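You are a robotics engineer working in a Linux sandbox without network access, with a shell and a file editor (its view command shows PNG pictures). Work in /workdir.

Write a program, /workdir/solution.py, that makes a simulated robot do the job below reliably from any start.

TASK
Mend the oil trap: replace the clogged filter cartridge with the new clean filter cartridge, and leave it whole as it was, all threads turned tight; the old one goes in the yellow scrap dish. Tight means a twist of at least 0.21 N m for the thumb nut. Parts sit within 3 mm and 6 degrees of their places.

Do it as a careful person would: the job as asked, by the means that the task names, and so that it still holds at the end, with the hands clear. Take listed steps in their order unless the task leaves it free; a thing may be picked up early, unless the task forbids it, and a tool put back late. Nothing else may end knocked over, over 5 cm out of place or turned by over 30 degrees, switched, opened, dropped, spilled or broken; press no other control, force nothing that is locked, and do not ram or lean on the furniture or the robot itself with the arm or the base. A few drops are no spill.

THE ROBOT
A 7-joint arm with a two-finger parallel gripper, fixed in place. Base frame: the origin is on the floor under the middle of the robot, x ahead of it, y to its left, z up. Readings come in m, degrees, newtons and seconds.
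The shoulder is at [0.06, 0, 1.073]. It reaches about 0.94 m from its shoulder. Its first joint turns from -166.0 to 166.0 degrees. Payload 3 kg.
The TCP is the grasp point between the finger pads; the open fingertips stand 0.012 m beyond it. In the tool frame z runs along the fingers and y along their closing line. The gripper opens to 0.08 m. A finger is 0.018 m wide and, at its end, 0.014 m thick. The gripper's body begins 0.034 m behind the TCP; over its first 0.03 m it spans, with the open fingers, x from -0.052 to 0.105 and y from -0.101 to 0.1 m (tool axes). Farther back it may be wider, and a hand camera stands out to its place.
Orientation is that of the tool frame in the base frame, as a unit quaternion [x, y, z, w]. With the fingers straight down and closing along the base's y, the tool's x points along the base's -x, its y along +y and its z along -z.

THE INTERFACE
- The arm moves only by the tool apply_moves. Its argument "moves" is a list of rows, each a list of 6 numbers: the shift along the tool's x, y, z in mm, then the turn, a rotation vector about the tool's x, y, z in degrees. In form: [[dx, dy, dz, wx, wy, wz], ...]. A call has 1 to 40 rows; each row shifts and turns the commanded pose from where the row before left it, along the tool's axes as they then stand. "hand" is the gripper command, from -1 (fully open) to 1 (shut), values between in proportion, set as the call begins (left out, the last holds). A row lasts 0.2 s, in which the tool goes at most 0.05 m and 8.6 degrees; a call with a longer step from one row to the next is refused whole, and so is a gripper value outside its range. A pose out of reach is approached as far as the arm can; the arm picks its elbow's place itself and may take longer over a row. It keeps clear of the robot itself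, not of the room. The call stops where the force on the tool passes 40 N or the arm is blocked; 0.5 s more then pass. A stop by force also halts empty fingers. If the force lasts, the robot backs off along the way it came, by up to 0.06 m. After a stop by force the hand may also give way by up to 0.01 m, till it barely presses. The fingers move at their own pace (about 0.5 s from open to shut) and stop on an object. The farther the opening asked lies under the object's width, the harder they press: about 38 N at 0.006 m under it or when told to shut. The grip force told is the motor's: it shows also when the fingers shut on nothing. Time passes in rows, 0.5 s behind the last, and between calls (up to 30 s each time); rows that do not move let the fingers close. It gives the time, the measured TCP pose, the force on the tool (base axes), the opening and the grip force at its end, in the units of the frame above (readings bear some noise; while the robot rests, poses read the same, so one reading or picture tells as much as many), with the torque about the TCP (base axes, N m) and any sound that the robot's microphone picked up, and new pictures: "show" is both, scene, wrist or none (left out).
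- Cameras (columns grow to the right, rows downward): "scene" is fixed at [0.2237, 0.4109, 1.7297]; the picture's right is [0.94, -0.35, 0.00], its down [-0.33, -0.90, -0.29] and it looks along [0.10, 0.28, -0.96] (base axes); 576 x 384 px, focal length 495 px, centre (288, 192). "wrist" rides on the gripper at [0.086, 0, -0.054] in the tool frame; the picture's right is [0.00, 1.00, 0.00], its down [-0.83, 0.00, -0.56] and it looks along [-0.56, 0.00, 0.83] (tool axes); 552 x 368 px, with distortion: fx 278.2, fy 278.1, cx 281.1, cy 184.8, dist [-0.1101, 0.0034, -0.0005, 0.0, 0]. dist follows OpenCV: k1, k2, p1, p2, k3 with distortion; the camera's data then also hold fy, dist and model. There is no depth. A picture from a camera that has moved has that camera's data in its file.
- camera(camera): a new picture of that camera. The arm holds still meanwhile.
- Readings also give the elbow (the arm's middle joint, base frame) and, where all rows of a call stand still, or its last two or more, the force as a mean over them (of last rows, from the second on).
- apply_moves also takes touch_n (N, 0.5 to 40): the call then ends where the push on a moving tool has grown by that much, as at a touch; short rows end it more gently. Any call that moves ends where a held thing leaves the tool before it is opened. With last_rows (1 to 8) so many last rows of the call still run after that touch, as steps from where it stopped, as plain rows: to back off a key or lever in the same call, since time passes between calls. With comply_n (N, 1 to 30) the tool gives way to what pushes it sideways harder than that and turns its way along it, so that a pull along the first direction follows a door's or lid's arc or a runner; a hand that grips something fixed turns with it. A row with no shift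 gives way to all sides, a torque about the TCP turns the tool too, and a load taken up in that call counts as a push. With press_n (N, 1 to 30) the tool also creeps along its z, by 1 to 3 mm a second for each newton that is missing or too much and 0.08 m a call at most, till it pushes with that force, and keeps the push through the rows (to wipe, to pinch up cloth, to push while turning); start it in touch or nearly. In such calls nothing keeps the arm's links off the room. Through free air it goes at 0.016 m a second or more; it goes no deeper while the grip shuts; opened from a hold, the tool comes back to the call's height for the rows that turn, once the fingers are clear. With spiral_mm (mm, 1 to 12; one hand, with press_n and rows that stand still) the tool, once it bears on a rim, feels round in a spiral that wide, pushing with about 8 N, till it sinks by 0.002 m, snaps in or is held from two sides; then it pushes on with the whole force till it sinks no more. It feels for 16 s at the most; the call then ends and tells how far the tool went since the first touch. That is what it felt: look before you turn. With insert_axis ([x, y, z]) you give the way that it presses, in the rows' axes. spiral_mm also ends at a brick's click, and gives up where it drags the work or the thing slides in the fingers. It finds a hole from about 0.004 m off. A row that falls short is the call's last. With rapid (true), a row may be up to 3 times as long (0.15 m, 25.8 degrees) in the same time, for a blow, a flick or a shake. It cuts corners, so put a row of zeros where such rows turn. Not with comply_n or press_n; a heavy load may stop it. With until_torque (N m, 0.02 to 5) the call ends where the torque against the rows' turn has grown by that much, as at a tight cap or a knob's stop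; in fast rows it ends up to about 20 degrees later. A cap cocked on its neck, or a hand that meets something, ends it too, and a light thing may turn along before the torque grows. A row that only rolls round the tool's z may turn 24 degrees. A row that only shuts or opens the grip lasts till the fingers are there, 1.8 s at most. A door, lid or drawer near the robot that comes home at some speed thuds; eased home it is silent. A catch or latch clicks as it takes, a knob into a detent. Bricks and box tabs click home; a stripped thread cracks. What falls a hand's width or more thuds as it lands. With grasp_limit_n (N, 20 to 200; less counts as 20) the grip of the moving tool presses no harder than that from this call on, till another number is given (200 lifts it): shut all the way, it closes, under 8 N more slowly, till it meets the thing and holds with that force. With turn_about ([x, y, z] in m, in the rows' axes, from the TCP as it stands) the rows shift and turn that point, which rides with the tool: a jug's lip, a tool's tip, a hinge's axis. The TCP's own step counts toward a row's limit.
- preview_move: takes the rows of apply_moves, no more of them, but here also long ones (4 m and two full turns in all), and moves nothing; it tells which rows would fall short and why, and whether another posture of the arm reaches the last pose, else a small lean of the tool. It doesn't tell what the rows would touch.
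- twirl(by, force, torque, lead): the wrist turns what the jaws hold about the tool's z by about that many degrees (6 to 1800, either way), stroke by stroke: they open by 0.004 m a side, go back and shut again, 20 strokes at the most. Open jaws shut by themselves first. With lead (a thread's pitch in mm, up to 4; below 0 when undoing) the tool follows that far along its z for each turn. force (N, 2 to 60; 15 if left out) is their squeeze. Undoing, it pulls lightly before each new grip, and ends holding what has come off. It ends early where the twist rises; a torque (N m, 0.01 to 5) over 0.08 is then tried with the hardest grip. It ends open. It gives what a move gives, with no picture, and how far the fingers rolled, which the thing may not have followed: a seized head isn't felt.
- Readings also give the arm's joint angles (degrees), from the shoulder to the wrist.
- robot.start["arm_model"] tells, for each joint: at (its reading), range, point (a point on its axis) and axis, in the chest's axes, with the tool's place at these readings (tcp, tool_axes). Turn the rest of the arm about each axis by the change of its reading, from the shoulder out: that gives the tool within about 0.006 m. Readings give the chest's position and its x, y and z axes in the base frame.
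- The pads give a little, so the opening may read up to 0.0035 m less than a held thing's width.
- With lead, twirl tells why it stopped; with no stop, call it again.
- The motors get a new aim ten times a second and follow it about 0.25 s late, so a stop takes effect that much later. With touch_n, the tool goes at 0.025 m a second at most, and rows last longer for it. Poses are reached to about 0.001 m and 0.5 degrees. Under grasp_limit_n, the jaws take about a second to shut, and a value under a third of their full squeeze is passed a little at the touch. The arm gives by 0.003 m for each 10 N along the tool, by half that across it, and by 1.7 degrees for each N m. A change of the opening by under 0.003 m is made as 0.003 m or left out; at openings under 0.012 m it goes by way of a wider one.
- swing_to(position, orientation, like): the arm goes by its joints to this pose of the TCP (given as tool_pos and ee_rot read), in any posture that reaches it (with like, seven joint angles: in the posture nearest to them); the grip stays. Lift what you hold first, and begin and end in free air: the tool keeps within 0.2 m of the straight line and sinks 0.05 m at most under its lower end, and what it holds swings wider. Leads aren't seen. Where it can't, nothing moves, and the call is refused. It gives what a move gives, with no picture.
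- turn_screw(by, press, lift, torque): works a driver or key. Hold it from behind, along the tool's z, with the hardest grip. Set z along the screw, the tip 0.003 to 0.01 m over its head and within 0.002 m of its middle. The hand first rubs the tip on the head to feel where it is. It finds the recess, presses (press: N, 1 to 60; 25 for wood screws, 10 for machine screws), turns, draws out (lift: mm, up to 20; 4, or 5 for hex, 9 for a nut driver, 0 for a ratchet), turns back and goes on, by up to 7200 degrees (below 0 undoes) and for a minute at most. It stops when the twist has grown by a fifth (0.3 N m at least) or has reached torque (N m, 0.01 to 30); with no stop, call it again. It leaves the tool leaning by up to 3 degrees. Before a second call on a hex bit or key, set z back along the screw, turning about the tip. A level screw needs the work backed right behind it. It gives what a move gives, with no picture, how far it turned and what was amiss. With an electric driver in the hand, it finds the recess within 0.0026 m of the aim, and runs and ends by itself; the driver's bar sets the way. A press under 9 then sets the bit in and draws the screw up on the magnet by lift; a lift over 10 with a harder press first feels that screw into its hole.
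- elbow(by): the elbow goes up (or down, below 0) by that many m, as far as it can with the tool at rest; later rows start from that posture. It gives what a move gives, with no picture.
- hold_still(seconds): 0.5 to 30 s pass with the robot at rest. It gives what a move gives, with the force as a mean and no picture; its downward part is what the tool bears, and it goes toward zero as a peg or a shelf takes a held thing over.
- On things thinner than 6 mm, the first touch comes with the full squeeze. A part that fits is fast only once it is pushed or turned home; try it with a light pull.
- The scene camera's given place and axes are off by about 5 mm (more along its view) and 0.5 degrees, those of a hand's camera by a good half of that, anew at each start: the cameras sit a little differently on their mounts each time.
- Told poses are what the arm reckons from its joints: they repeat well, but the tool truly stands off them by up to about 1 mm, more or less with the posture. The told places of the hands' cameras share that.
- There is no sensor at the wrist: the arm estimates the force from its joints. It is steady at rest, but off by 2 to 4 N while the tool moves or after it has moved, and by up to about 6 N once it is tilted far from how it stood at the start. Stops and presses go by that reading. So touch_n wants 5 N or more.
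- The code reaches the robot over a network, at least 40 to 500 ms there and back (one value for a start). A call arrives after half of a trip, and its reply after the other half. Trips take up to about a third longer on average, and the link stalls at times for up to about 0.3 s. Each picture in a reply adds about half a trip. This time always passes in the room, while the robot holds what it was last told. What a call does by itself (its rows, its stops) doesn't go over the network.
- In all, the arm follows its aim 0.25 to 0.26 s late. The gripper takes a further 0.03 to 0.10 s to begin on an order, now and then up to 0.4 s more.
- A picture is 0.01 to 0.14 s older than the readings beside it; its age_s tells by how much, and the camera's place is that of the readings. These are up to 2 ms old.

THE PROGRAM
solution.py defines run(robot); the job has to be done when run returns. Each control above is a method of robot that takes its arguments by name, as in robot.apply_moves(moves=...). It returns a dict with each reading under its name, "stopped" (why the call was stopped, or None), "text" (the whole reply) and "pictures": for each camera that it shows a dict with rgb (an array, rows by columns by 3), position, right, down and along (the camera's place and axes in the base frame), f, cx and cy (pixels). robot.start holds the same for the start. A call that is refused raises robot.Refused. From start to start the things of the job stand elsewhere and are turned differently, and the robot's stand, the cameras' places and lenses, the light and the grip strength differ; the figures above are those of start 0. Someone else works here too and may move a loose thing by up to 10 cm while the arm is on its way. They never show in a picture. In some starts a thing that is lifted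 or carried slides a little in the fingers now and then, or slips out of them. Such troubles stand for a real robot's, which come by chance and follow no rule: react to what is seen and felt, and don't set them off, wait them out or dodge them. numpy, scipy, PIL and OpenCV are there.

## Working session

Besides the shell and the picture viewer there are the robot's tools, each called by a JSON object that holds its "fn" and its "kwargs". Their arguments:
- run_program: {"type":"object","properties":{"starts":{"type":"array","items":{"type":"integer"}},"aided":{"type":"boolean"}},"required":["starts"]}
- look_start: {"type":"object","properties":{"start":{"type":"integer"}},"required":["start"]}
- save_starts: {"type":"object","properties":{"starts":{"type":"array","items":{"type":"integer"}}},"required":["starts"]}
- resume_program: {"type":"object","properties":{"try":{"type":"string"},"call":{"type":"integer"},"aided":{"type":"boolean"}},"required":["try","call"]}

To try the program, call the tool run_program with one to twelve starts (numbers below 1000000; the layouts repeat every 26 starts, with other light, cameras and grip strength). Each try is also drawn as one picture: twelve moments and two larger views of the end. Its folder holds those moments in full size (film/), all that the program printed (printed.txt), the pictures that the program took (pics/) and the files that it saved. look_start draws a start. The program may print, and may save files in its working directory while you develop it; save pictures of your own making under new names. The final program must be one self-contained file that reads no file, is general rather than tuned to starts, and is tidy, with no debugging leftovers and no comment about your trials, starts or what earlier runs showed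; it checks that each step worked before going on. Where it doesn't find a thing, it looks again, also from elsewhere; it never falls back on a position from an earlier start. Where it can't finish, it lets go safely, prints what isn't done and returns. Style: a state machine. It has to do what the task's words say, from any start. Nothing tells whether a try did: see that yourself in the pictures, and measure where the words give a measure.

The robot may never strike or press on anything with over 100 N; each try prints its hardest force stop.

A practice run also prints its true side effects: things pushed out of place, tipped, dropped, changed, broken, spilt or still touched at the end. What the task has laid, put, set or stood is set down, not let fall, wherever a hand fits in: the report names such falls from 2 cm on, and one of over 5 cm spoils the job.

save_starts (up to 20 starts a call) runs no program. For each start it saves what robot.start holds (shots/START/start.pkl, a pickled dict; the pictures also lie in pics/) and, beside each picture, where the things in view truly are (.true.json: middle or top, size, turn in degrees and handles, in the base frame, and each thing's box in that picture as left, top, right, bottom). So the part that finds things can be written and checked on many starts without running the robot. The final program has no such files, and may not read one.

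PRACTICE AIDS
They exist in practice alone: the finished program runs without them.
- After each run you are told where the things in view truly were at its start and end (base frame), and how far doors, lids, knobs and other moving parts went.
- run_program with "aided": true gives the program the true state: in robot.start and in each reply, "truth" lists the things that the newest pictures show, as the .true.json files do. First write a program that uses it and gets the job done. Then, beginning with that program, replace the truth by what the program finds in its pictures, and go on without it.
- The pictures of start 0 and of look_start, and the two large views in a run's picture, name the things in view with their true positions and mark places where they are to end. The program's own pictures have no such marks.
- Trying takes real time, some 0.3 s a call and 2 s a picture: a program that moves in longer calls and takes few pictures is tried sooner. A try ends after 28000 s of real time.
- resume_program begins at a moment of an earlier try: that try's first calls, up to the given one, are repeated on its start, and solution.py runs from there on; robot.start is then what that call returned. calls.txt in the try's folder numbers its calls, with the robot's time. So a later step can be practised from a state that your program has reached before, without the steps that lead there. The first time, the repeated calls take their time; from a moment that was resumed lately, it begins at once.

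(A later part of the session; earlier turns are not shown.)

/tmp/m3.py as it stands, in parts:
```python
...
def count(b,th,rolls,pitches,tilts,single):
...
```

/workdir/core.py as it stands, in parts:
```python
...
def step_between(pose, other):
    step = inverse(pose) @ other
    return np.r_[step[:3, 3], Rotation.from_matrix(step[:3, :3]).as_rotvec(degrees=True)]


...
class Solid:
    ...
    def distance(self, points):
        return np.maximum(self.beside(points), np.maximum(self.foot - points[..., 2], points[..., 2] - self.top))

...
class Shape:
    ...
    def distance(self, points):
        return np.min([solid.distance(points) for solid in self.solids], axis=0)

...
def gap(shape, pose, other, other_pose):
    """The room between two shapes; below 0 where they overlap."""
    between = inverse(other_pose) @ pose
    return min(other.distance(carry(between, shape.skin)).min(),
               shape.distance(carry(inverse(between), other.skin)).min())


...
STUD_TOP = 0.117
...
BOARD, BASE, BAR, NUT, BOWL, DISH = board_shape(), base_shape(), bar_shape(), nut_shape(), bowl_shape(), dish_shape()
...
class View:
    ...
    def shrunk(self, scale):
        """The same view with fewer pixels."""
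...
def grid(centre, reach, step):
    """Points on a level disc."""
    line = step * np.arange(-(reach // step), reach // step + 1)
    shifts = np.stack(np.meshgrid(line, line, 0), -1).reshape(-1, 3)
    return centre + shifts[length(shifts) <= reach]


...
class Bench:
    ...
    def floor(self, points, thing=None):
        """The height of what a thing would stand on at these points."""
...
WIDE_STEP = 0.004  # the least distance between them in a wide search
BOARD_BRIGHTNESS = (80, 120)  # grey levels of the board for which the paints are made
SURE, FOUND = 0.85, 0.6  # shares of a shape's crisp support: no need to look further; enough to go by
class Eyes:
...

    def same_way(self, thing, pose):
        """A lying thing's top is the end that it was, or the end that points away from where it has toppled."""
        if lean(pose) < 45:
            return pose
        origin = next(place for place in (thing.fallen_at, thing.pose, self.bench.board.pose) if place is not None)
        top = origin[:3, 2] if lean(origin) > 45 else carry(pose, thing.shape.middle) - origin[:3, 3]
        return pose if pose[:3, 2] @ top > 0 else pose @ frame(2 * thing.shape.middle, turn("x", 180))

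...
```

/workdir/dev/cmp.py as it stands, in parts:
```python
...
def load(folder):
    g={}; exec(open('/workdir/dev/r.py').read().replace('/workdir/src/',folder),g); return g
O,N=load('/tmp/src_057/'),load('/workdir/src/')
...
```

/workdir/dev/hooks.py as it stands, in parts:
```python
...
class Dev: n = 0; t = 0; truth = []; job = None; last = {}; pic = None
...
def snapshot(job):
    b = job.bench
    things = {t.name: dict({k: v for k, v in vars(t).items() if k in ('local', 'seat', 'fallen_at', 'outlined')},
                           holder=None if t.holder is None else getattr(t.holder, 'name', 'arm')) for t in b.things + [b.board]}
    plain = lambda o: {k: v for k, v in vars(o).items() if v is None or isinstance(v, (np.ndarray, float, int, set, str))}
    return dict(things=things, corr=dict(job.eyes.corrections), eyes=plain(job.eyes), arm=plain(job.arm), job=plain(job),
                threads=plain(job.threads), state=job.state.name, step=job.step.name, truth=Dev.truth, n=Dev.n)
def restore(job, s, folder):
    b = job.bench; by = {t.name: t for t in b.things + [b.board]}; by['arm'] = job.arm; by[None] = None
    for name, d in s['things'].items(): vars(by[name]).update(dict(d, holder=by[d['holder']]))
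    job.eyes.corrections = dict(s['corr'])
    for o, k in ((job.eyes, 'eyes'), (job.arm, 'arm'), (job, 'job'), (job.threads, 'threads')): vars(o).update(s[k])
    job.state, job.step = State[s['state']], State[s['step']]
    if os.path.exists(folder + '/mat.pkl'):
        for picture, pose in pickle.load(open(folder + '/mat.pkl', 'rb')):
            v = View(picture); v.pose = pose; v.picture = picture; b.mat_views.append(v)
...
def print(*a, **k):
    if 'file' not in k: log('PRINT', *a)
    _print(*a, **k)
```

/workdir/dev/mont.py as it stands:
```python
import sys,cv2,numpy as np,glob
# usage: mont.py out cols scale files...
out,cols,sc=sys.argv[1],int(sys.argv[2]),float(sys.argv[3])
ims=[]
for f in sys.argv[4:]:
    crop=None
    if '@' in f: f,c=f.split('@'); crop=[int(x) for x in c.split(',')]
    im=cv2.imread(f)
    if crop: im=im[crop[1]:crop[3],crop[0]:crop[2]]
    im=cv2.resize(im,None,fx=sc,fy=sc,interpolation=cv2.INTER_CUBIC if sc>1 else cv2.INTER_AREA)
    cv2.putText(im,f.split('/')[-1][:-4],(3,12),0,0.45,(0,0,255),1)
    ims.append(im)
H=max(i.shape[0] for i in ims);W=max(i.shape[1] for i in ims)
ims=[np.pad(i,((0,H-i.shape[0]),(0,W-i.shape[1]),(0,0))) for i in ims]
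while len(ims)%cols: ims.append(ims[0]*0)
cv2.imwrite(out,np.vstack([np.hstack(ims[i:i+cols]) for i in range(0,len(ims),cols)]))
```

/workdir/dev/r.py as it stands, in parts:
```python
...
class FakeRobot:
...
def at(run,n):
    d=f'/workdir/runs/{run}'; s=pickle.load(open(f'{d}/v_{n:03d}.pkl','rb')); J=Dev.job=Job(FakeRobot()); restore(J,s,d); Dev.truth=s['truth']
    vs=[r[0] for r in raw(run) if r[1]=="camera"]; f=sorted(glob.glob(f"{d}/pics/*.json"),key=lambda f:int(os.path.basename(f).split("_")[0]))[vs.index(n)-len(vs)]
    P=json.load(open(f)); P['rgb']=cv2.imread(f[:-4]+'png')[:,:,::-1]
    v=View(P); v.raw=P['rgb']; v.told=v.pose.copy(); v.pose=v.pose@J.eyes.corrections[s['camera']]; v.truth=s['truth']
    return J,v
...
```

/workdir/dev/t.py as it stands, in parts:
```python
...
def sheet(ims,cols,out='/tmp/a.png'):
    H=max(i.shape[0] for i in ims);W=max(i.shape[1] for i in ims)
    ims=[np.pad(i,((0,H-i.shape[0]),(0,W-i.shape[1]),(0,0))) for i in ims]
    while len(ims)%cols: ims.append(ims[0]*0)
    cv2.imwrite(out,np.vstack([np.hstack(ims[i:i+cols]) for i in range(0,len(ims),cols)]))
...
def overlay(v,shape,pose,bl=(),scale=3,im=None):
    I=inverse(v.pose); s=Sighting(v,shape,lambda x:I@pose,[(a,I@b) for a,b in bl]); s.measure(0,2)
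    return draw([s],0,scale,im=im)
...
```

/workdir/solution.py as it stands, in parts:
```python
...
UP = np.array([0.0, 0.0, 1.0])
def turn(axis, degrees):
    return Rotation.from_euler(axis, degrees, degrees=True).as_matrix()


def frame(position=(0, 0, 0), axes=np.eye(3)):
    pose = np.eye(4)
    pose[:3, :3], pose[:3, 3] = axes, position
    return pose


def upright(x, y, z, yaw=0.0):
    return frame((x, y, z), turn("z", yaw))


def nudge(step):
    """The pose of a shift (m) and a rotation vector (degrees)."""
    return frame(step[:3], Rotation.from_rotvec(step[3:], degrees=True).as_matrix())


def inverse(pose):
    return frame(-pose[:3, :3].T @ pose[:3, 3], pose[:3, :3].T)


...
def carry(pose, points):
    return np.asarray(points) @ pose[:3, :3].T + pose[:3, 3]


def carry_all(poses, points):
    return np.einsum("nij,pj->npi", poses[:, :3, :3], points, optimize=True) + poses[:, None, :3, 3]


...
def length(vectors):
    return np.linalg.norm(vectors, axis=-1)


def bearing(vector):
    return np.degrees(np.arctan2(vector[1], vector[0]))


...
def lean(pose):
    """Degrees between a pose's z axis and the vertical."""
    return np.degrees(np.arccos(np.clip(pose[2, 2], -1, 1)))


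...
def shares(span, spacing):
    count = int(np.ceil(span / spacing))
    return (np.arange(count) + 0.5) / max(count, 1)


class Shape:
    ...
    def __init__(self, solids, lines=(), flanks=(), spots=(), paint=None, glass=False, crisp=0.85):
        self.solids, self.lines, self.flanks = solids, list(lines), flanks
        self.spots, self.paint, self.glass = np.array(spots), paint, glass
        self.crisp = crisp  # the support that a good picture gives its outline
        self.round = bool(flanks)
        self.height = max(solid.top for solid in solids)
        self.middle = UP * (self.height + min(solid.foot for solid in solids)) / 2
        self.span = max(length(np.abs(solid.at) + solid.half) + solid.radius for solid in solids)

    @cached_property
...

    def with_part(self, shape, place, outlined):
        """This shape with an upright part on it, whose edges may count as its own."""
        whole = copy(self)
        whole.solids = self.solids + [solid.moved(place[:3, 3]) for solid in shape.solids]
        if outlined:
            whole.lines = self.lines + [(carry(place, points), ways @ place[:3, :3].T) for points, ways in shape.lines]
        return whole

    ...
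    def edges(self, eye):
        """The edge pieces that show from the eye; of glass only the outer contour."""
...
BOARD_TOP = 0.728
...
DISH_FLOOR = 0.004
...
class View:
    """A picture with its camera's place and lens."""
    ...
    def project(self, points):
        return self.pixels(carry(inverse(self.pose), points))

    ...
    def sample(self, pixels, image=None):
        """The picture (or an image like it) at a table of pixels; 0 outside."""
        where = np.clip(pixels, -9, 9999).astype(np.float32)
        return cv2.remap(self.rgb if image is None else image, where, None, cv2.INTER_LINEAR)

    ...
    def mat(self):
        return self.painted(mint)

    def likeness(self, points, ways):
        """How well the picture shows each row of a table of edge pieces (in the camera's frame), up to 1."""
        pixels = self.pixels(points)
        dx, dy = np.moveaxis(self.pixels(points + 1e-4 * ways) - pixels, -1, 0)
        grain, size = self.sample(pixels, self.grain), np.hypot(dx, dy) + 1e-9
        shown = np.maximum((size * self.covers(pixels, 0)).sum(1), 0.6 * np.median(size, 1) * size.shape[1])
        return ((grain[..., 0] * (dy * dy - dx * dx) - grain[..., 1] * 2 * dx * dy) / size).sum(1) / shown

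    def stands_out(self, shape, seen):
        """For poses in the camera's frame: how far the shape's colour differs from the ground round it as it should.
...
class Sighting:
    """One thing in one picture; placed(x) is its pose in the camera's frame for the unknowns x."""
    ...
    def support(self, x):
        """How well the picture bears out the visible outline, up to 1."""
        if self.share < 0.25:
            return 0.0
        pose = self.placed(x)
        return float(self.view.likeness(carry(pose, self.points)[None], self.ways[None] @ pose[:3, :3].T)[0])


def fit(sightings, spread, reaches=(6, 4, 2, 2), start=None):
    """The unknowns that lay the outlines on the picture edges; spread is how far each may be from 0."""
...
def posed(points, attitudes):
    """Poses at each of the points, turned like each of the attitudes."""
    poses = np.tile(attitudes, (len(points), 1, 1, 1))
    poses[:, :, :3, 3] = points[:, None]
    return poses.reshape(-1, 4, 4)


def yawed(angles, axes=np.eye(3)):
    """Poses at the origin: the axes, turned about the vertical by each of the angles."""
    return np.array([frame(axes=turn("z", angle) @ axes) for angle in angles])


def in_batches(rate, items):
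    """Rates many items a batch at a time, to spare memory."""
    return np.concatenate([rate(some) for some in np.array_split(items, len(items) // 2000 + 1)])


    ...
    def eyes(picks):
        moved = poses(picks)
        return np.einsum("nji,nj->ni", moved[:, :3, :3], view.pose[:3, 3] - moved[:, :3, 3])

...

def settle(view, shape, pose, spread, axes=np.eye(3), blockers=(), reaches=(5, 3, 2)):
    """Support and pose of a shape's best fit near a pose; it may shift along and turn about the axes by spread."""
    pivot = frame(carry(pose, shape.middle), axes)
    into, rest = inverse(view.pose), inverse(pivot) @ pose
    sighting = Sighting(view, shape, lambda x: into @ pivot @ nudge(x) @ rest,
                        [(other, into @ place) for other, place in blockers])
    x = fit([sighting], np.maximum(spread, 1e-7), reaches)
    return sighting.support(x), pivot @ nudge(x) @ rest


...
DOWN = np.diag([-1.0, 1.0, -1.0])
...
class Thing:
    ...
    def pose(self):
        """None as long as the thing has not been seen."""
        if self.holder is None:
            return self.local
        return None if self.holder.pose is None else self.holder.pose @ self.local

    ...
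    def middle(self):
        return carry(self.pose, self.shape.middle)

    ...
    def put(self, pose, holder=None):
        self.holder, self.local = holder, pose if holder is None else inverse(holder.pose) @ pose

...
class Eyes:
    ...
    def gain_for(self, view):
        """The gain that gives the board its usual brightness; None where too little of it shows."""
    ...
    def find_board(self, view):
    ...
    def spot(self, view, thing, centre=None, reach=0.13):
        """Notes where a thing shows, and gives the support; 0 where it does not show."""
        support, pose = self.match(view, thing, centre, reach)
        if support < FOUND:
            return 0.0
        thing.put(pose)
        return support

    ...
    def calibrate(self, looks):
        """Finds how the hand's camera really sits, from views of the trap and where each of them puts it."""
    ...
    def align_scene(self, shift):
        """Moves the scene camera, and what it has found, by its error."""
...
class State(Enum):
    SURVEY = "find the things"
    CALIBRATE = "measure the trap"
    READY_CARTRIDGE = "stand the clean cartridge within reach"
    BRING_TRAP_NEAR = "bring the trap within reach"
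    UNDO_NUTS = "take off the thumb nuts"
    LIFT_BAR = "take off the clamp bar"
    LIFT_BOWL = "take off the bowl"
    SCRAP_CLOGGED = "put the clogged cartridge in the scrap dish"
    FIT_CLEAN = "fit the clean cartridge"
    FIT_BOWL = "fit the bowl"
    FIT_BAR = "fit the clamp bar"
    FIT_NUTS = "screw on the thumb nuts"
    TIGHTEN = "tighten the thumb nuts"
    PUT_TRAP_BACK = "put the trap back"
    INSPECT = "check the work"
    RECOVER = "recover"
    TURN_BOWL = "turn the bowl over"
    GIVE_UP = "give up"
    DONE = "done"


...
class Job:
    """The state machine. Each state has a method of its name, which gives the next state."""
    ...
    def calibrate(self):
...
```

View /tmp/a.png

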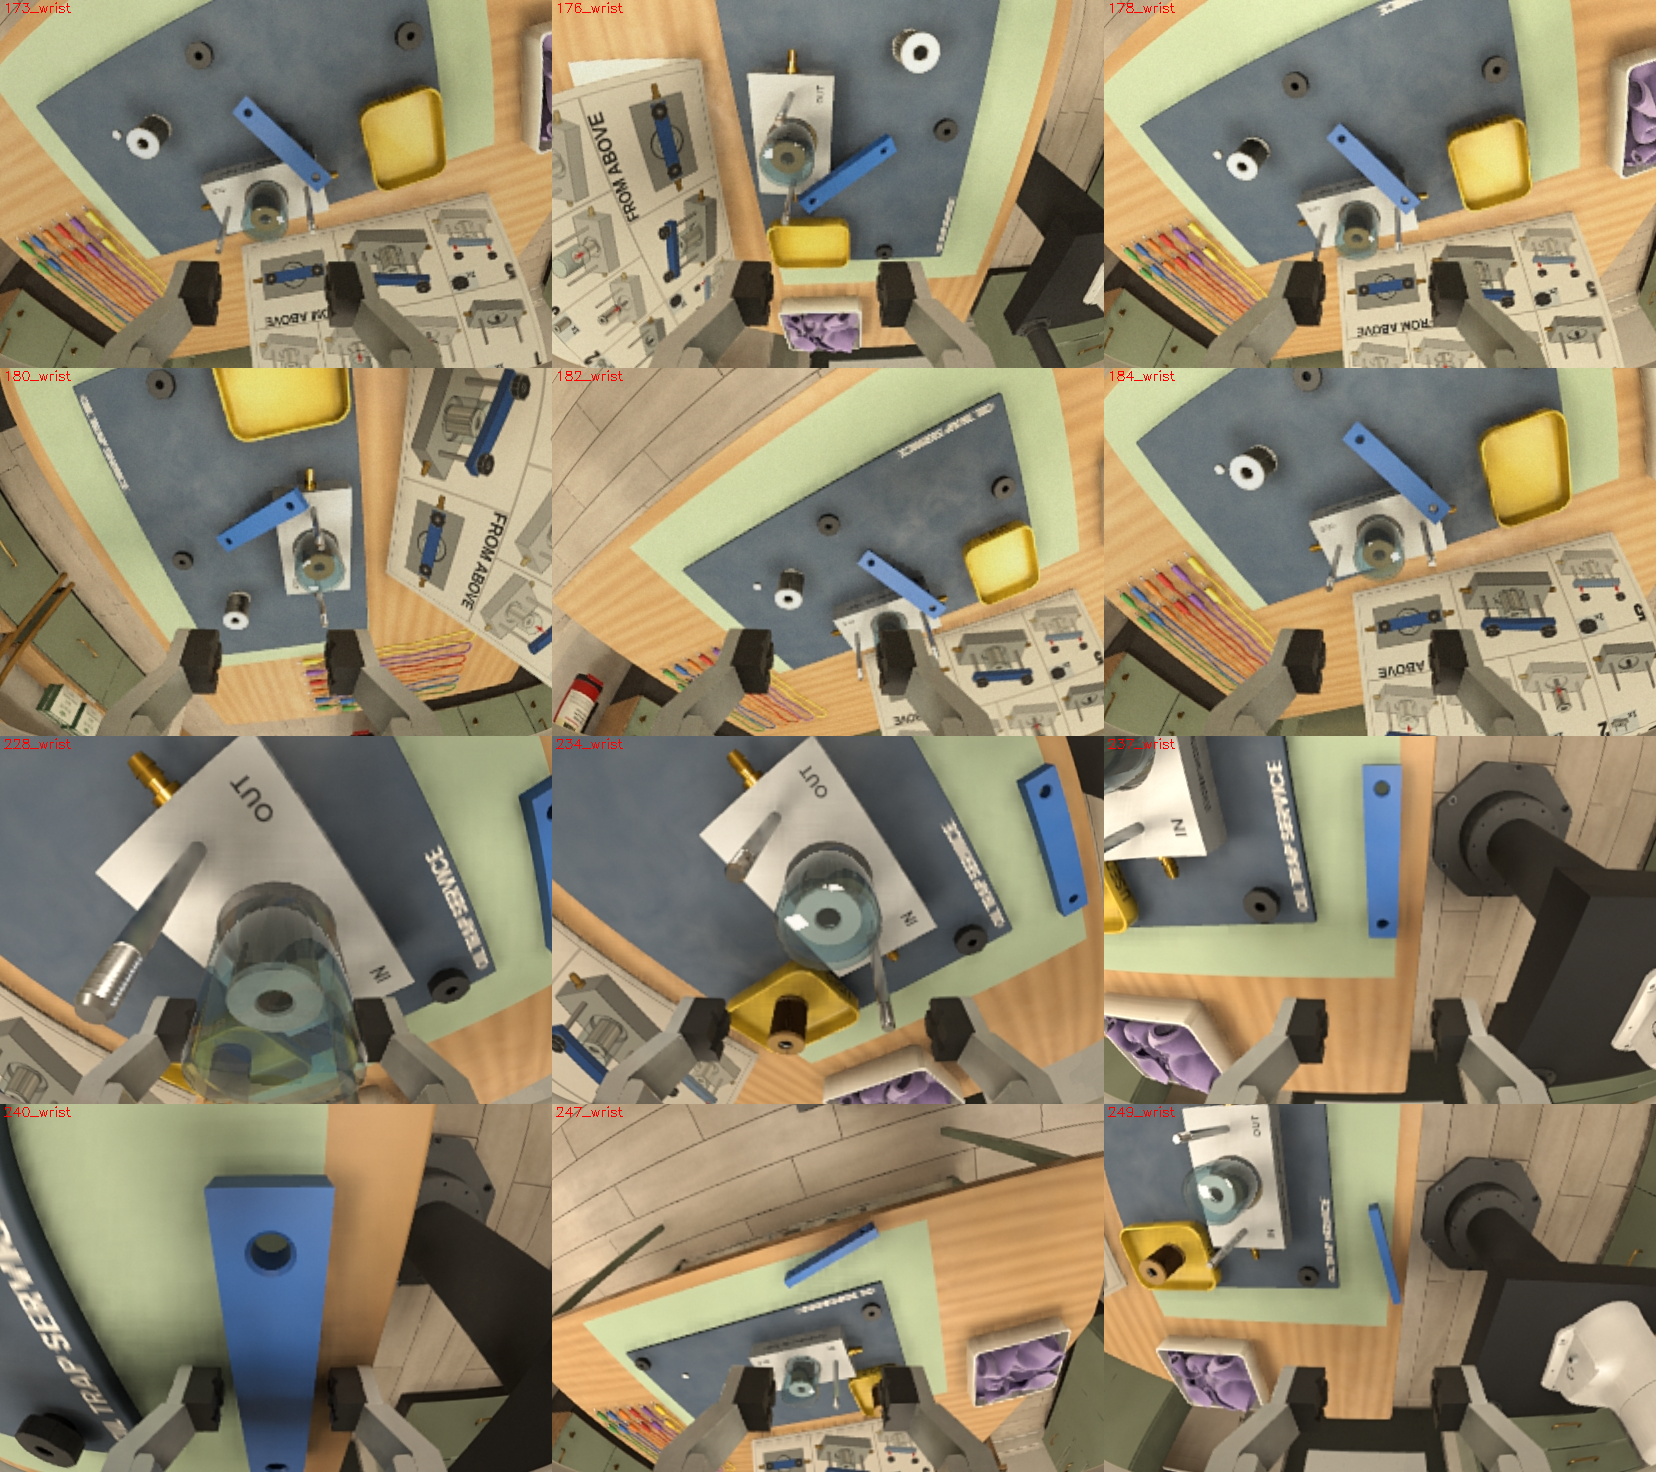

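```bash
cd /workdir && grep "DROPPED" runs/*/printed.txt | sed 's/runs\///; s/\/printed.txt:DROPPED//' | sort -k2,3 | cut -c1-130; python3 dev/mont.py /tmp/a.png 4 3 runs/065_start393/pics/247_wrist.png@210,90,350,210 runs/065_start393/pics/249_wrist.png@210,90,350,210 $(ls runs/065_start393/pics/*.png | sed -n '/251_/,+5p' | sed 's/$/@210,90,350,210/')
```

```text
049_start312 bowl over [ -1.   1. 173.] -> [ 1. -3. 64.] tilt 9
049_start313 bowl over [ 40. 133. 173.] -> [ 41. 132.  33.] tilt 0
049_start315 bowl over [ 22. 129. 173.] -> [128. 200.  33.] tilt 180
049_start316 bowl over [-26.  20. 173.] -> [-69.  82.  33.] tilt 180
049_start317 bowl over [ -1.  -0. 173.] -> [ 0.  0. 60.] tilt 0
049_start321 bowl over [  0.  -0. 173.] -> [-1.  3. 64.] tilt 10
049_start315 clamp bar over [ -0.  -0. 146.] -> [ -0.   1. 102.] tilt 7
049_start316 clamp bar over [-133.  -14.  147.] -> [-139.  -33.   16.] tilt 15
049_start318 clamp bar over [ -0.   0. 147.] -> [-1.  0. 99.] tilt 0
049_start312 clean cartridge over [-192.   45.  157.] -> [-194.   45.   19.] tilt 90
049_start312 clean cartridge over [-201.   44.  165.] -> [-248.   49.   19.] tilt 91
049_start314 clean cartridge over [162.  18. 166.] -> [ -61. -282. -709.] tilt 90
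049_start319 clean cartridge over [166.  29. 165.] -> [151.  67.  19.] tilt 90
049_start320 clean cartridge over [ -4. -12. 165.] -> [-85. -76.  18.] tilt 90
049_start321 clean cartridge over [137. -29. 166.] -> [138. -29.  25.] tilt 0
049_start322 clean cartridge over [-23.  15. 166.] -> [-89.  71.  25.] tilt 180
049_start312 clogged cartridge over [  1.  -0. 165.] -> [ 2. -2. 59.] tilt 6
049_start313 clogged cartridge over [ -0.   0. 165.] -> [-1. -1. 55.] tilt 2
049_start314 clogged cartridge over [-114.   74.  164.] -> [-100.   32.   28.] tilt 62
049_start317 clogged cartridge over [  1.  -0. 166.] -> [ 4. -0. 61.] tilt 8
049_start318 clogged cartridge over [-172.   -8.  165.] -> [-174.   23.   19.] tilt 90
049_start320 clogged cartridge over [ -1.   1. 166.] -> [-1.  1. 61.] tilt 4
049_start323 first thumb nut over [-55.   1. 148.] -> [-56.   1. 120.] tilt 0 [ 56.  -1. 112.] tilt 0
049_start322 second thumb nut over [ 55.  -0. 148.] -> [-312. -121.    7.] tilt 0 [ 57.  -0. 120.] tilt 0
```

View /tmp/a.png

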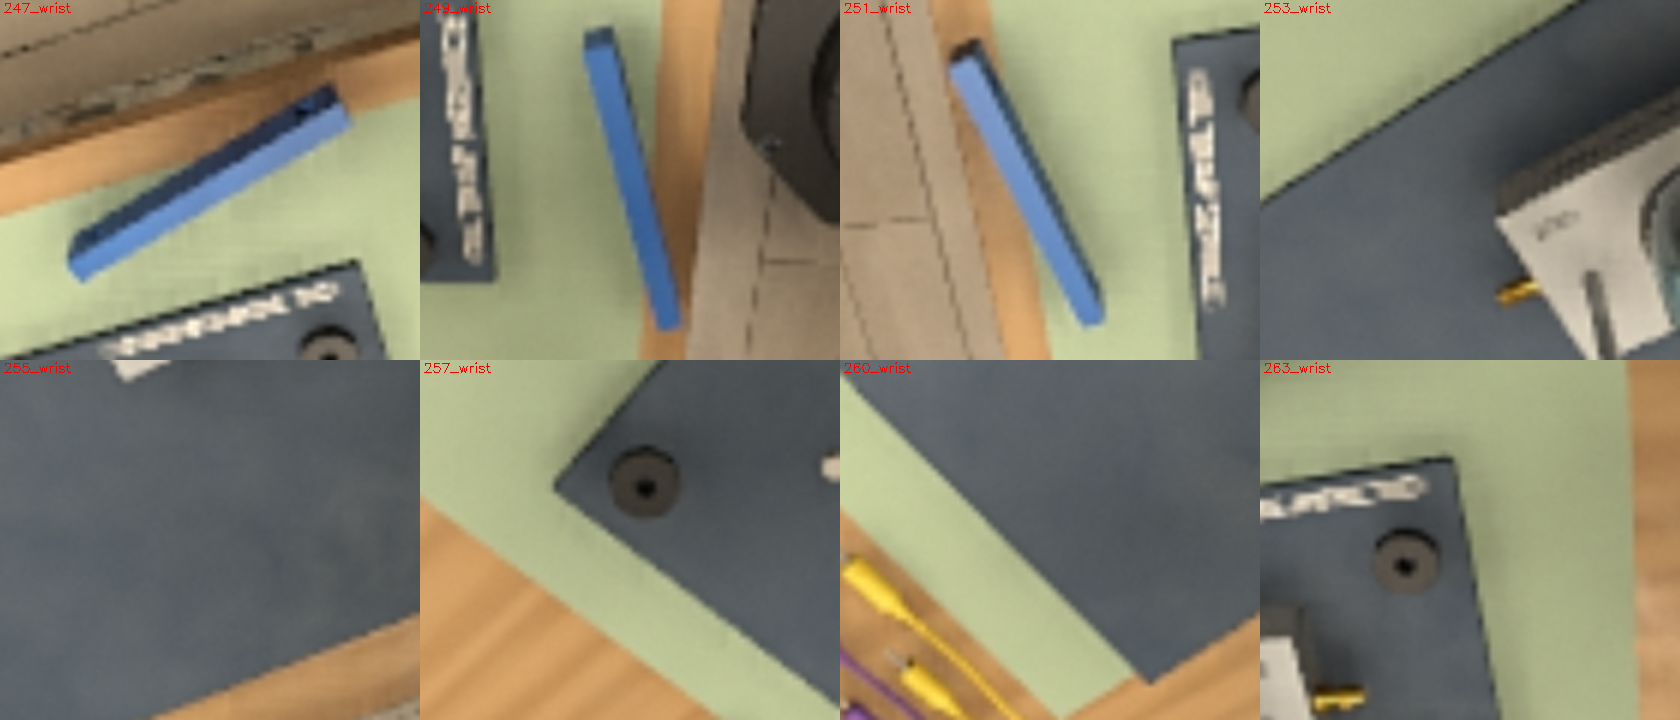

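```bash
cd /workdir && cp -r src /tmp/src_065 && cp solution.py /tmp/solution_065.py && cat dev/ed.py; python3 - <<'E'
import re
def sub(f,a,b,n=1):
    s=open(f).read(); assert s.count(a)>=1,(f,a); assert n!=1 or s.count(a)==1,(f,a,s.count(a)); open(f,'w').write(s.replace(a,b))
A,B,C,D,E,F,G,H,I,J=[f'src/{n}.py' for n in 'a_geom b_parts c_view d_find e_arm f_bench g_eyes h_hand i_nuts j_job'.split()]
sub(A,'''for solid in solids)

    @cached_property''','''for solid in solids)
        self.half_width = max(solid.half[1] + solid.radius for solid in solids)

    @cached_property''')
sub(A,'''    def with_part(self''','''    def lies(self, pose):
        """Whether it is on its side at a pose."""
        return lean(pose) > 45 if self.round else abs(pose[2, 1]) > abs(pose[2, 2])

    def flipped(self, pose):
        return pose @ frame(2 * self.middle, turn("x", 180))

    def levelled(self, pose):
        """A pose, turned about the shape's middle until it stands or lies level."""
        upward = pose[:3, 2]
        if self.lies(pose):
            upward = UP - pose[2, 2] * pose[:3, 2] if self.round else pose[2, 1] * pose[:3, 1]
        pivot = frame(carry(pose, self.middle), turn("z", bearing(upward)))
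        return pivot @ frame(axes=turn("y", -bearing((upward[2], length(upward[:2]))))) @ inverse(pivot) @ pose

    def with_part(self''')
sub(D,'''def settle(view''','''def tumbles(shape, step):
    """Attitudes that lean every way, with a step between the places of the shape's far ends."""
    angle = np.degrees(step / np.hypot(shape.span, shape.middle[2]))
    if shape.round:
        return np.vstack([yawed(360 * shares(1 + 360 * np.sin(np.radians(tilt)), angle), turn("y", tilt))
                          for tilt in np.linspace(0, 90, 2 + int(90 / angle))])
    return np.vstack([yawed(360 * shares(360 * np.cos(np.radians(slope)), angle), turn("xy", (roll, slope)))
                      for slope in 70 * shares(70, angle) for roll in (-45, 0, 45, 90)])


def likeliest_tumbled(views, shape, middles, step, count=16):
    """Weighs all attitudes at those of the middles that have the shape's colour. Gives the poses at which all the
    pictures look most like the shape."""
    core = copy(shape)
    core.spots = shape.middle + 0.004 * np.vstack([np.eye(3), -np.eye(3)])
    painted = [view.painted(shape.paint) for view in views]

    def by_colour(poses, spots):
        return np.mean([view.sample(view.project(carry_all(poses, spots)), paint).mean(1)
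                        for view, paint in zip(views, painted)], 0)

    def as_blob(poses):
        return by_colour(poses, core.spots) * np.mean([view.stands_out(core, inverse(view.pose) @ poses)
                                                       for view in views], 0)

    def by_outline(poses, view):
        seen = inverse(view.pose) @ poses
        points, ways = (part[::max(1, len(part) // 50)] for part in shape.edges(inverse(seen[0])[:3, 3]))
        return view.likeness(carry_all(seen, points), carry_all(seen, ways) - seen[:, None, :3, 3])

    middles = middles[np.argsort(-in_batches(as_blob, posed(middles - shape.middle, yawed([0]))))[:1000]]
    rated = []
    for attitude in tumbles(shape, step):
        poses = posed(middles, [attitude]) @ frame(-shape.middle)
        colour = by_colour(poses, shape.spots)
        best = np.argsort(-colour, kind="stable")[:500 if shape.round else 40]
        score = colour[best] * np.mean([by_outline(poses[best], view) for view in views], 0)
        rated.append((score.max(), poses[best[score.argmax()]]))
    return [pose for _, pose in sorted(rated, key=lambda pair: -pair[0])[:count]]


def settle_in(looks, shape, pose):
    """Support and pose of a shape's best fit near a pose, in several views with their blockers; it may turn any way."""
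    pivot = pose @ frame(shape.middle)

    def placed(view):
        return lambda x: inverse(view.pose) @ pivot @ nudge(x) @ frame(-shape.middle)

    sightings = [Sighting(view, shape, placed(view), [(other, inverse(view.pose) @ place) for other, place in blockers])
                 for view, blockers in looks]
    x = fit(sightings, [0.005] * 3 + [15, 15, 1e-7 if shape.round else 15], (6, 5, 4, 3, 2, 2))
    supports = sorted(sighting.support(x) for sighting in sightings)
    return np.mean(supports[-2:]), pivot @ nudge(x) @ frame(-shape.middle)


def settle(view''')
E
cat > dev/off.py <<'E'
"rebuilds a job offline from the pictures of a run without hooks"
exec(open('/workdir/dev/r.py').read())
def pics(run): return sorted(glob.glob(f'/workdir/runs/{run}/pics/*.json'),key=lambda f:int(os.path.basename(f).split('_')[0]))
def pic(f,J=None):
    P=json.load(open(f)); P['rgb']=cv2.imread(f[:-4]+'png')[:,:,::-1]; v=View(P); v.raw=P['rgb']; v.picture=P; v.told=v.pose.copy()
    if J and 'wrist' in f:
        J.arm.pose=J.arm.aim=v.pose@inverse(MT); v.pose=v.pose@J.eyes.corrections['wrist']; v.gain=J.eyes.gain_for(v) or 1.0
    return v
MT=frame((0.0858,-0.0003,-0.0538),np.array([[0,-0.8269,-0.5623],[1,0,0],[0,-0.5623,0.8269]]))
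def rebuilt(run):
    J=Dev.job=Job(FakeRobot()); b,e=J.bench,J.eyes; fs=[f for f in pics(run) if not os.path.basename(f).startswith('000')]
    v=pic([f for f in fs if 'scene' in f][0]); e.find_board(v)
    for t in (b.trap,b.dish,b.clean): e.spot(v,t,b.board.middle,0.4)
    seen=b.trap.pose; looks=[]
    for f in [f for f in fs if 'wrist' in f][:3]:
        v=pic(f,J); e.spot(v,b.trap); looks.append((v,b.trap.pose))
    assert e.calibrate(looks); e.align_scene((b.trap.pose-seen)[:3,3]*(1,1,0)); J.trap_home=b.trap.pose
    return J
def dump(J,run,state):
    J.state=State.RECOVER; J.step=State[state]; d=f'/workdir/runs/{run}'; J.threads.seats_gauged={n.name for n in J.bench.nuts}
    pickle.dump(snapshot(J),open(d+'/st_off.pkl','wb')); pickle.dump([(v.picture,v.pose) for v in J.bench.mat_views],open(d+'/mat.pkl','wb'))
def loaded(run):
    d=f'/workdir/runs/{run}'; J=Dev.job=Job(FakeRobot()); restore(J,pickle.load(open(d+'/st_off.pkl','rb')),d); return J
if __name__=='__main__' and 'make' in sys.argv:
    def free(t,x,y,z=BOARD_TOP): t.put(upright(x,y,z)); t.outlined=False
    J=rebuilt('065_start387'); b=J.bench; b.trap.put(upright(.382,.699,BOARD_TOP,bearing(b.trap.pose[:3,0])-3))
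    free(b.nuts[0],.376,.506); free(b.nuts[1],.156,.576); b.bar.holder=J.arm; b.bar.local=inverse(frame(UP*.0135,DOWN)); b.bar.outlined=False
    dump(J,'065_start387','LIFT_BAR')
    J=rebuilt('065_start393'); b=J.bench
    free(b.nuts[0],.153,.494); free(b.nuts[1],.593,.492); free(b.clogged,.179,.691,BOARD_TOP+DISH_FLOOR); b.clean.holder,b.clean.local,b.clean.outlined=b.trap,b.clean.seat,False
    b.bar.holder=J.arm; b.bar.local=inverse(frame(UP*.0135,DOWN)); b.bar.outlined=False
    dump(J,'065_start393','FIT_BAR')
E
python3 dev/off.py make; ls runs/065_start387/pics/*.png | sed -n '/14[0-9]_/,/18[0-9]_/p'; sed -n 125,145p runs/065_start387/calls.txt;  sed -n 188,204p runs/065_start393/calls.txt; for r in 049_start314 049_start316; do grep -n -A14 "PRINT DROPPED cl[oa]" runs/$r/log.txt | grep -v "  \. " | cut -c1-200; done
```

```text
def sub(f,a,b,n=1):
    f='/workdir/'+(f if '.' in f else 'src/'+f+'.py'); s=open(f).read(); assert s.count(a)>=1,(f,a); assert n==0 or s.count(a)==1,('many',f,a); open(f,'w').write(s.replace(a,b))
def between(f,a,b,new):
    "replace from the start of a up to (not including) b; b=None: to the end"
    f='/workdir/'+(f if '.' in f else 'src/'+f+'.py'); s=open(f).read(); assert s.count(a)==1,(f,a,s.count(a)); i=s.index(a); j=len(s) if b is None else s.index(b,i+1); open(f,'w').write(s[:i]+new+s[j:])
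runs/065_start387/pics/141_wrist.png
runs/065_start387/pics/143_wrist.png
runs/065_start387/pics/154_wrist.png
runs/065_start387/pics/160_wrist.png
runs/065_start387/pics/163_wrist.png
runs/065_start387/pics/173_wrist.png
runs/065_start387/pics/176_wrist.png
runs/065_start387/pics/178_wrist.png
runs/065_start387/pics/180_wrist.png
125 267.5 s apply_moves
126 275.1 s apply_moves
127 276.3 s apply_moves
128 278.5 s apply_moves
129 278.8 s camera
130 280.0 s apply_moves
131 284.4 s apply_moves
132 284.7 s camera
133 285.9 s apply_moves
134 288.9 s apply_moves
135 290.3 s apply_moves
136 292.7 s apply_moves
137 298.6 s apply_moves
138 299.8 s apply_moves
139 300.8 s apply_moves
140 303.4 s apply_moves
141 303.6 s camera
142 308.0 s apply_moves
143 308.3 s camera
144 313.0 s apply_moves
145 313.3 s camera
188 354.5 s apply_moves
189 357.4 s apply_moves
190 357.5 s camera
191 358.3 s apply_moves
192 363.1 s apply_moves
193 363.2 s camera
194 364.0 s apply_moves
195 366.4 s apply_moves
196 367.3 s apply_moves
197 369.1 s apply_moves
198 369.1 s camera
199 370.3 s apply_moves
200 372.1 s apply_moves
201 372.1 s camera
202 373.0 s apply_moves
203 379.8 s apply_moves
204 379.9 s camera
238:[203 406] PRINT DROPPED clogged cartridge over [-114.   74.  164.] -> [-100.   32.   28.] tilt 62
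239-[204 407] !! TRUE clogged cartridge in hand [ 34.4  28.7 137.   61.7] [0.23, 0.69, 0.756] 62 -14.0
241-[204 407] PRINT Trying to put the clogged cartridge in the scrap dish: let go.
242-[204 407] ===== RECOVER
243-[205 408] !! TRUE clogged cartridge at rest [  4.3 -45.3   3.   62. ] [0.23, 0.69, 0.756] 62 -14.0
247-[208 412] spot clogged cartridge 0.67 [0.0, 0.26, 0.67] err [ 0.7  4.6 -9.1] tilt 90.0/62 (1.0s)
248-[209 416] !! TRUE clogged cartridge at rest [ -0.7  -4.6   9.1 -28. ] [0.23, 0.69, 0.756] 62 -14.0
251-[211 417] spot clogged cartridge 0.85 [0.56, 0.68, 0.85] err [-5.9  1.3 -9.1] tilt 90.0/62 (1.0s)
252-[211 417] seek clogged cartridge err [-5.9  1.3 -9.1] tilt 90.0/62 (2.1s)
166:[154 302] PRINT DROPPED clamp bar over [-133.  -14.  147.] -> [-139.  -33.   16.] tilt 15
167-[155 303] !! TRUE clamp bar in hand [ 18.8   4.3 130.9  14.7] [0.258, 0.549, 0.744] 15 94.0
169-[155 303] PRINT Trying to take off the clamp bar: let go.
170-[155 303] ===== RECOVER
171-[156 304] !! TRUE clamp bar at rest [ 10.1 -17.1  10.   15. ] [0.258, 0.549, 0.744] 15 94.0
175-[159 306] spot clamp bar 0.93 [0.0, 0.1, 0.93] err [  2.8  -0.9 -10. ] tilt 0.0/15 dyaw -4.0 (0.9s)
176-[159 306] seek clamp bar err [  2.8  -0.9 -10. ] tilt 0.0/15 dyaw -4.0 (0.9s)
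177-[160 308] !! TRUE clamp bar at rest [-2.8  0.9 10.  15. ] [0.258, 0.549, 0.744] 15 94.0
179-[160 308] ===== LIFT_BAR
180-[160 308] ===== LIFT_BOWL
```

```bash
cd /workdir && python3 - <<'E'
import sys; sys.path.insert(0,'dev')
from ed import *
sub('g_eyes','''    def same_way(self, thing, pose):
        """A lying thing's top is the end that it was, or the end that points away from where it has toppled."""
        if lean(pose) < 45:
            return pose
''','''    def see_tumbled(self, looks, thing, reach):
        """Support and pose of the best match for a fallen thing within reach of where it is thought to be, in
        whatever attitude and on top of whatever; from views on different sides of it."""
        bench, shape, others = self.bench, thing.shape, self.bench.others(thing)
        points = grid(thing.middle, reach, TUMBLE_STEP)
        points[:, 2] = bench.floor(points)
        points = np.vstack([points + UP * height for height in np.arange(TUMBLE_STEP, STUD_TOP + 0.012, TUMBLE_STEP)])
        room = np.min([points[:, 2] - bench.floor(points)] + [
            np.maximum(other.distance(carry(inverse(pose), points)), TUMBLE_STEP * (other is DISH))
            for other, pose in others], 0)
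        points = points[(room > 0.004) & (room < np.hypot(shape.span, shape.middle[2]) + TUMBLE_STEP)]
        starts = likeliest_tumbled([view.shrunk(0.7) for view, _ in looks], shape, points, TUMBLE_STEP)
        fits = [settle_in(looks, shape, pose) for pose in [thing.pose, *starts]]
        return max(((support / shape.crisp, self.same_way(thing, pose)) for support, pose in fits
                    if all(other is DISH or gap(shape, pose, other, place) > -0.005 for other, place in others)),
                   key=lambda pair: pair[0], default=(0.0, None))

    def same_way(self, thing, pose):
        """A lying thing's top is the end that it was, or the end that points away from where it has toppled."""
        if not thing.shape.lies(pose):
            return pose if pose[2, 2] > 0 else thing.shape.flipped(pose)
''')
sub('g_eyes','''else pose @ frame(2 * thing.shape.middle, turn("x", 180))''','''else thing.shape.flipped(pose)''')
sub('g_eyes','''BOARD_BRIGHTNESS =''','''TUMBLE_STEP = 0.005  # and the distance between them in a search through all attitudes
BOARD_BRIGHTNESS =''')
E
cat > /tmp/t1.py <<'E'
exec(open('/workdir/dev/off.py').read())
ims=[]
def test(J,thing,looks,start,true,reach=0.15):
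    thing.put(upright(*start,BOARD_TOP)); thing.fallen_at=thing.pose
    t0=time.time(); s,p=J.eyes.see_tumbled(looks,thing,reach)
    m=carry(p,thing.shape.middle)
    print(thing.name,'%.2f'%s,'err',(m-true)*1e3,'lean %.1f'%lean(p),'yaw %.1f'%bearing(p[:3,0]),'up',p[2,:3],'%.1fs'%(time.time()-t0), step_between(p,thing.shape.levelled(p))[3:])
    for v,bl in looks: ims.append(cut(overlay(v,thing.shape,p,bl),v,m))
for run,ns,start,true in (('065_start387',(173,176,180),(.36,.67),(.331,.635,.759)),('065_start393',(247,249,251),(.19,.39),(.185,.387,.733))):
    J=loaded(run); looks=[]
    for n in ns: v=pic(f'runs/{run}/pics/{n}_wrist.json',J); J.arm.width=.04; looks.append((v,J.eyes.blockers(v,J.bench.bar)))
    test(J,J.bench.bar,looks,start,np.array(true))
looks=[]
for n in (208,211):
    J,v=at('049_start314',n); looks.append((v,J.eyes.blockers(v,J.bench.clogged)))
test(J,J.bench.clogged,looks,(.226,.735),np.array([0.23, 0.69, 0.756]))
sheet(ims,3)
import resource; print(resource.getrusage(resource.RUSAGE_SELF).ru_maxrss/1e3,'MB')
E
python3 /tmp/t1.py
```

```text
clamp bar 0.93 err [-0.64 -0.42 -0.23] lean 22.7 yaw -63.3 up [-0.32  0.22  0.92] 38.7s [-12.71 -18.86   0.  ]
clamp bar 0.98 err [-0.79  0.17  0.27] lean 90.2 yaw 15.8 up [-0.  1. -0.] 38.7s [-0.22 -0.    0.15]Traceback (most recent call last):
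  File "/tmp/t1.py", line 15, in <module>
    J,v=at('049_start314',n); looks.append((v,J.eyes.blockers(v,J.bench.clogged)))
        ~~^^^^^^^^^^^^^^^^^^
  File "<string>", line 13, in at
IndexError: list index out of range
```

View /tmp/a.png

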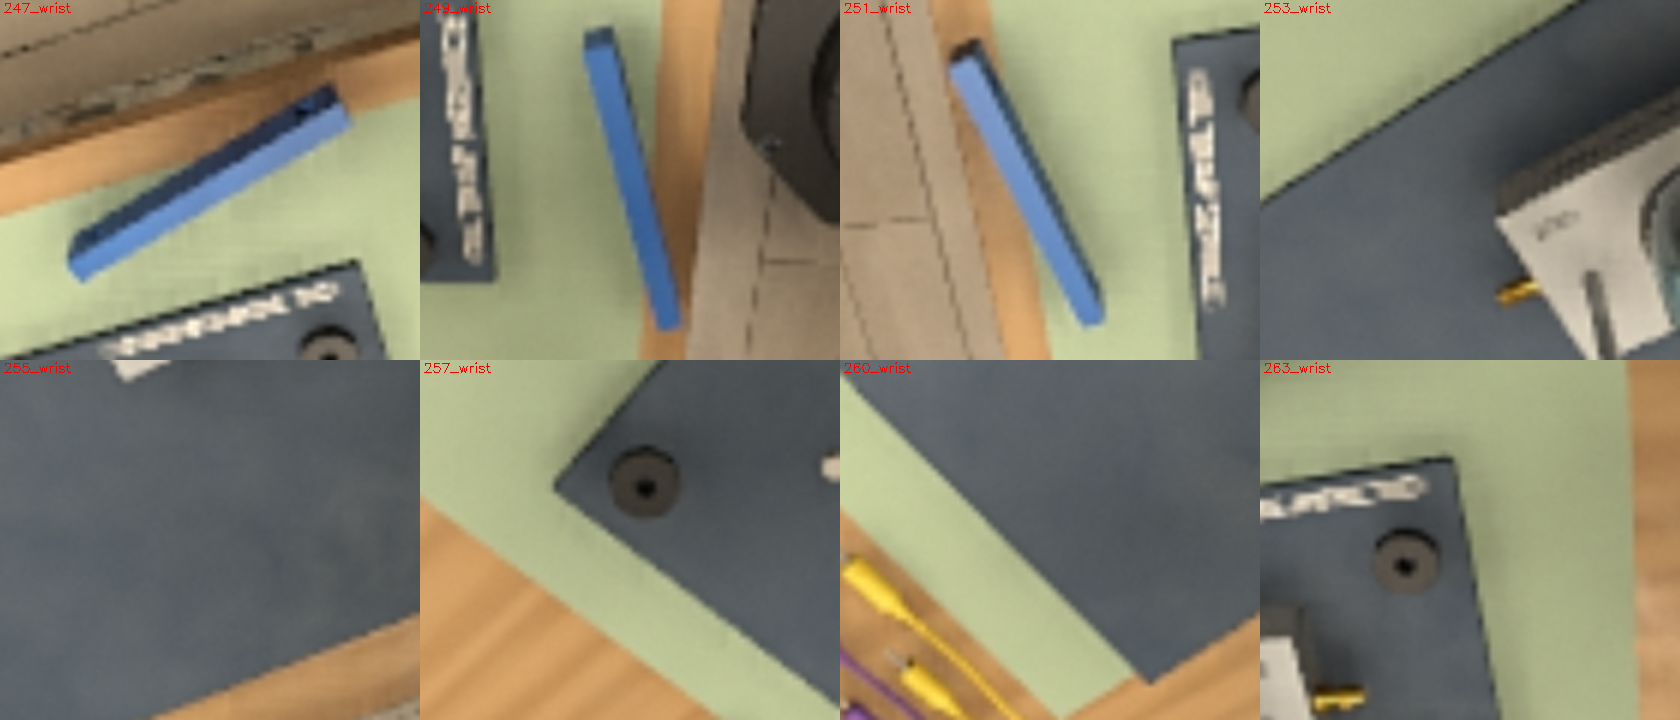

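```bash
cd /workdir && ls runs/049_start314/ | head -5; ls runs/049_start314/pics | wc -l; ls runs/049_start314/pics | head -3; ls runs/049_start314/v_* | wc -l; ls runs/063_start367/pics | wc -l; df -h /workdir | tail -1; for r in runs/0[4-6]*; do [ -d $r/pics ] && echo -n "$(basename $r):$(ls $r/pics | wc -l) "; done
```

```text
calls.txt
film.png
log.txt
mat.pkl
printed.txt
0
49
222
/dev/vda        252G  4.9G   77G   6% /
056_start331:20 057_start336:196 057_start337:194 057_start338:210 057_start339:194 057_start340:210 057_start341:192 057_start342:208 057_start343:200 057_start344:198 057_start345:204 057_start346:200 057_start347:208 058_start338:24 059_start345:24 060_start338:24 061_start348:254 061_start349:208 061_start350:214 061_start351:210 061_start352:6 061_start353:214 061_start354:210 061_start355:212 061_start356:212 061_start357:218 061_start358:238 061_start359:6 062_start349:108 062_start350:108 062_start351:108 062_start352:112 062_start353:108 062_start354:108 062_start356:108 062_start359:108 063_start360:206 063_start361:210 063_start362:208 063_start363:200 063_start364:218 063_start365:210 063_start366:212 063_start367:222 063_start368:22 063_start369:210 063_start370:210 063_start371:202 064_start372:214 064_start373:206 064_start374:210 064_start375:214 064_start376:198 064_start377:202 064_start378:212 064_start379:194 064_start380:202 064_start381:206 064_start382:212 064_start383:224 065_start384:216 065_start385:204 065_start386:206 065_start387:146 065_start388:200 065_start389:202 065_start390:214 065_start391:204 065_start392:206 065_start393:168 065_start394:220 065_start395:212 ls: cannot access 'runs/049_start314/pics': No such file or directory
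ls: cannot access 'runs/049_start314/pics': No such file or directory
```

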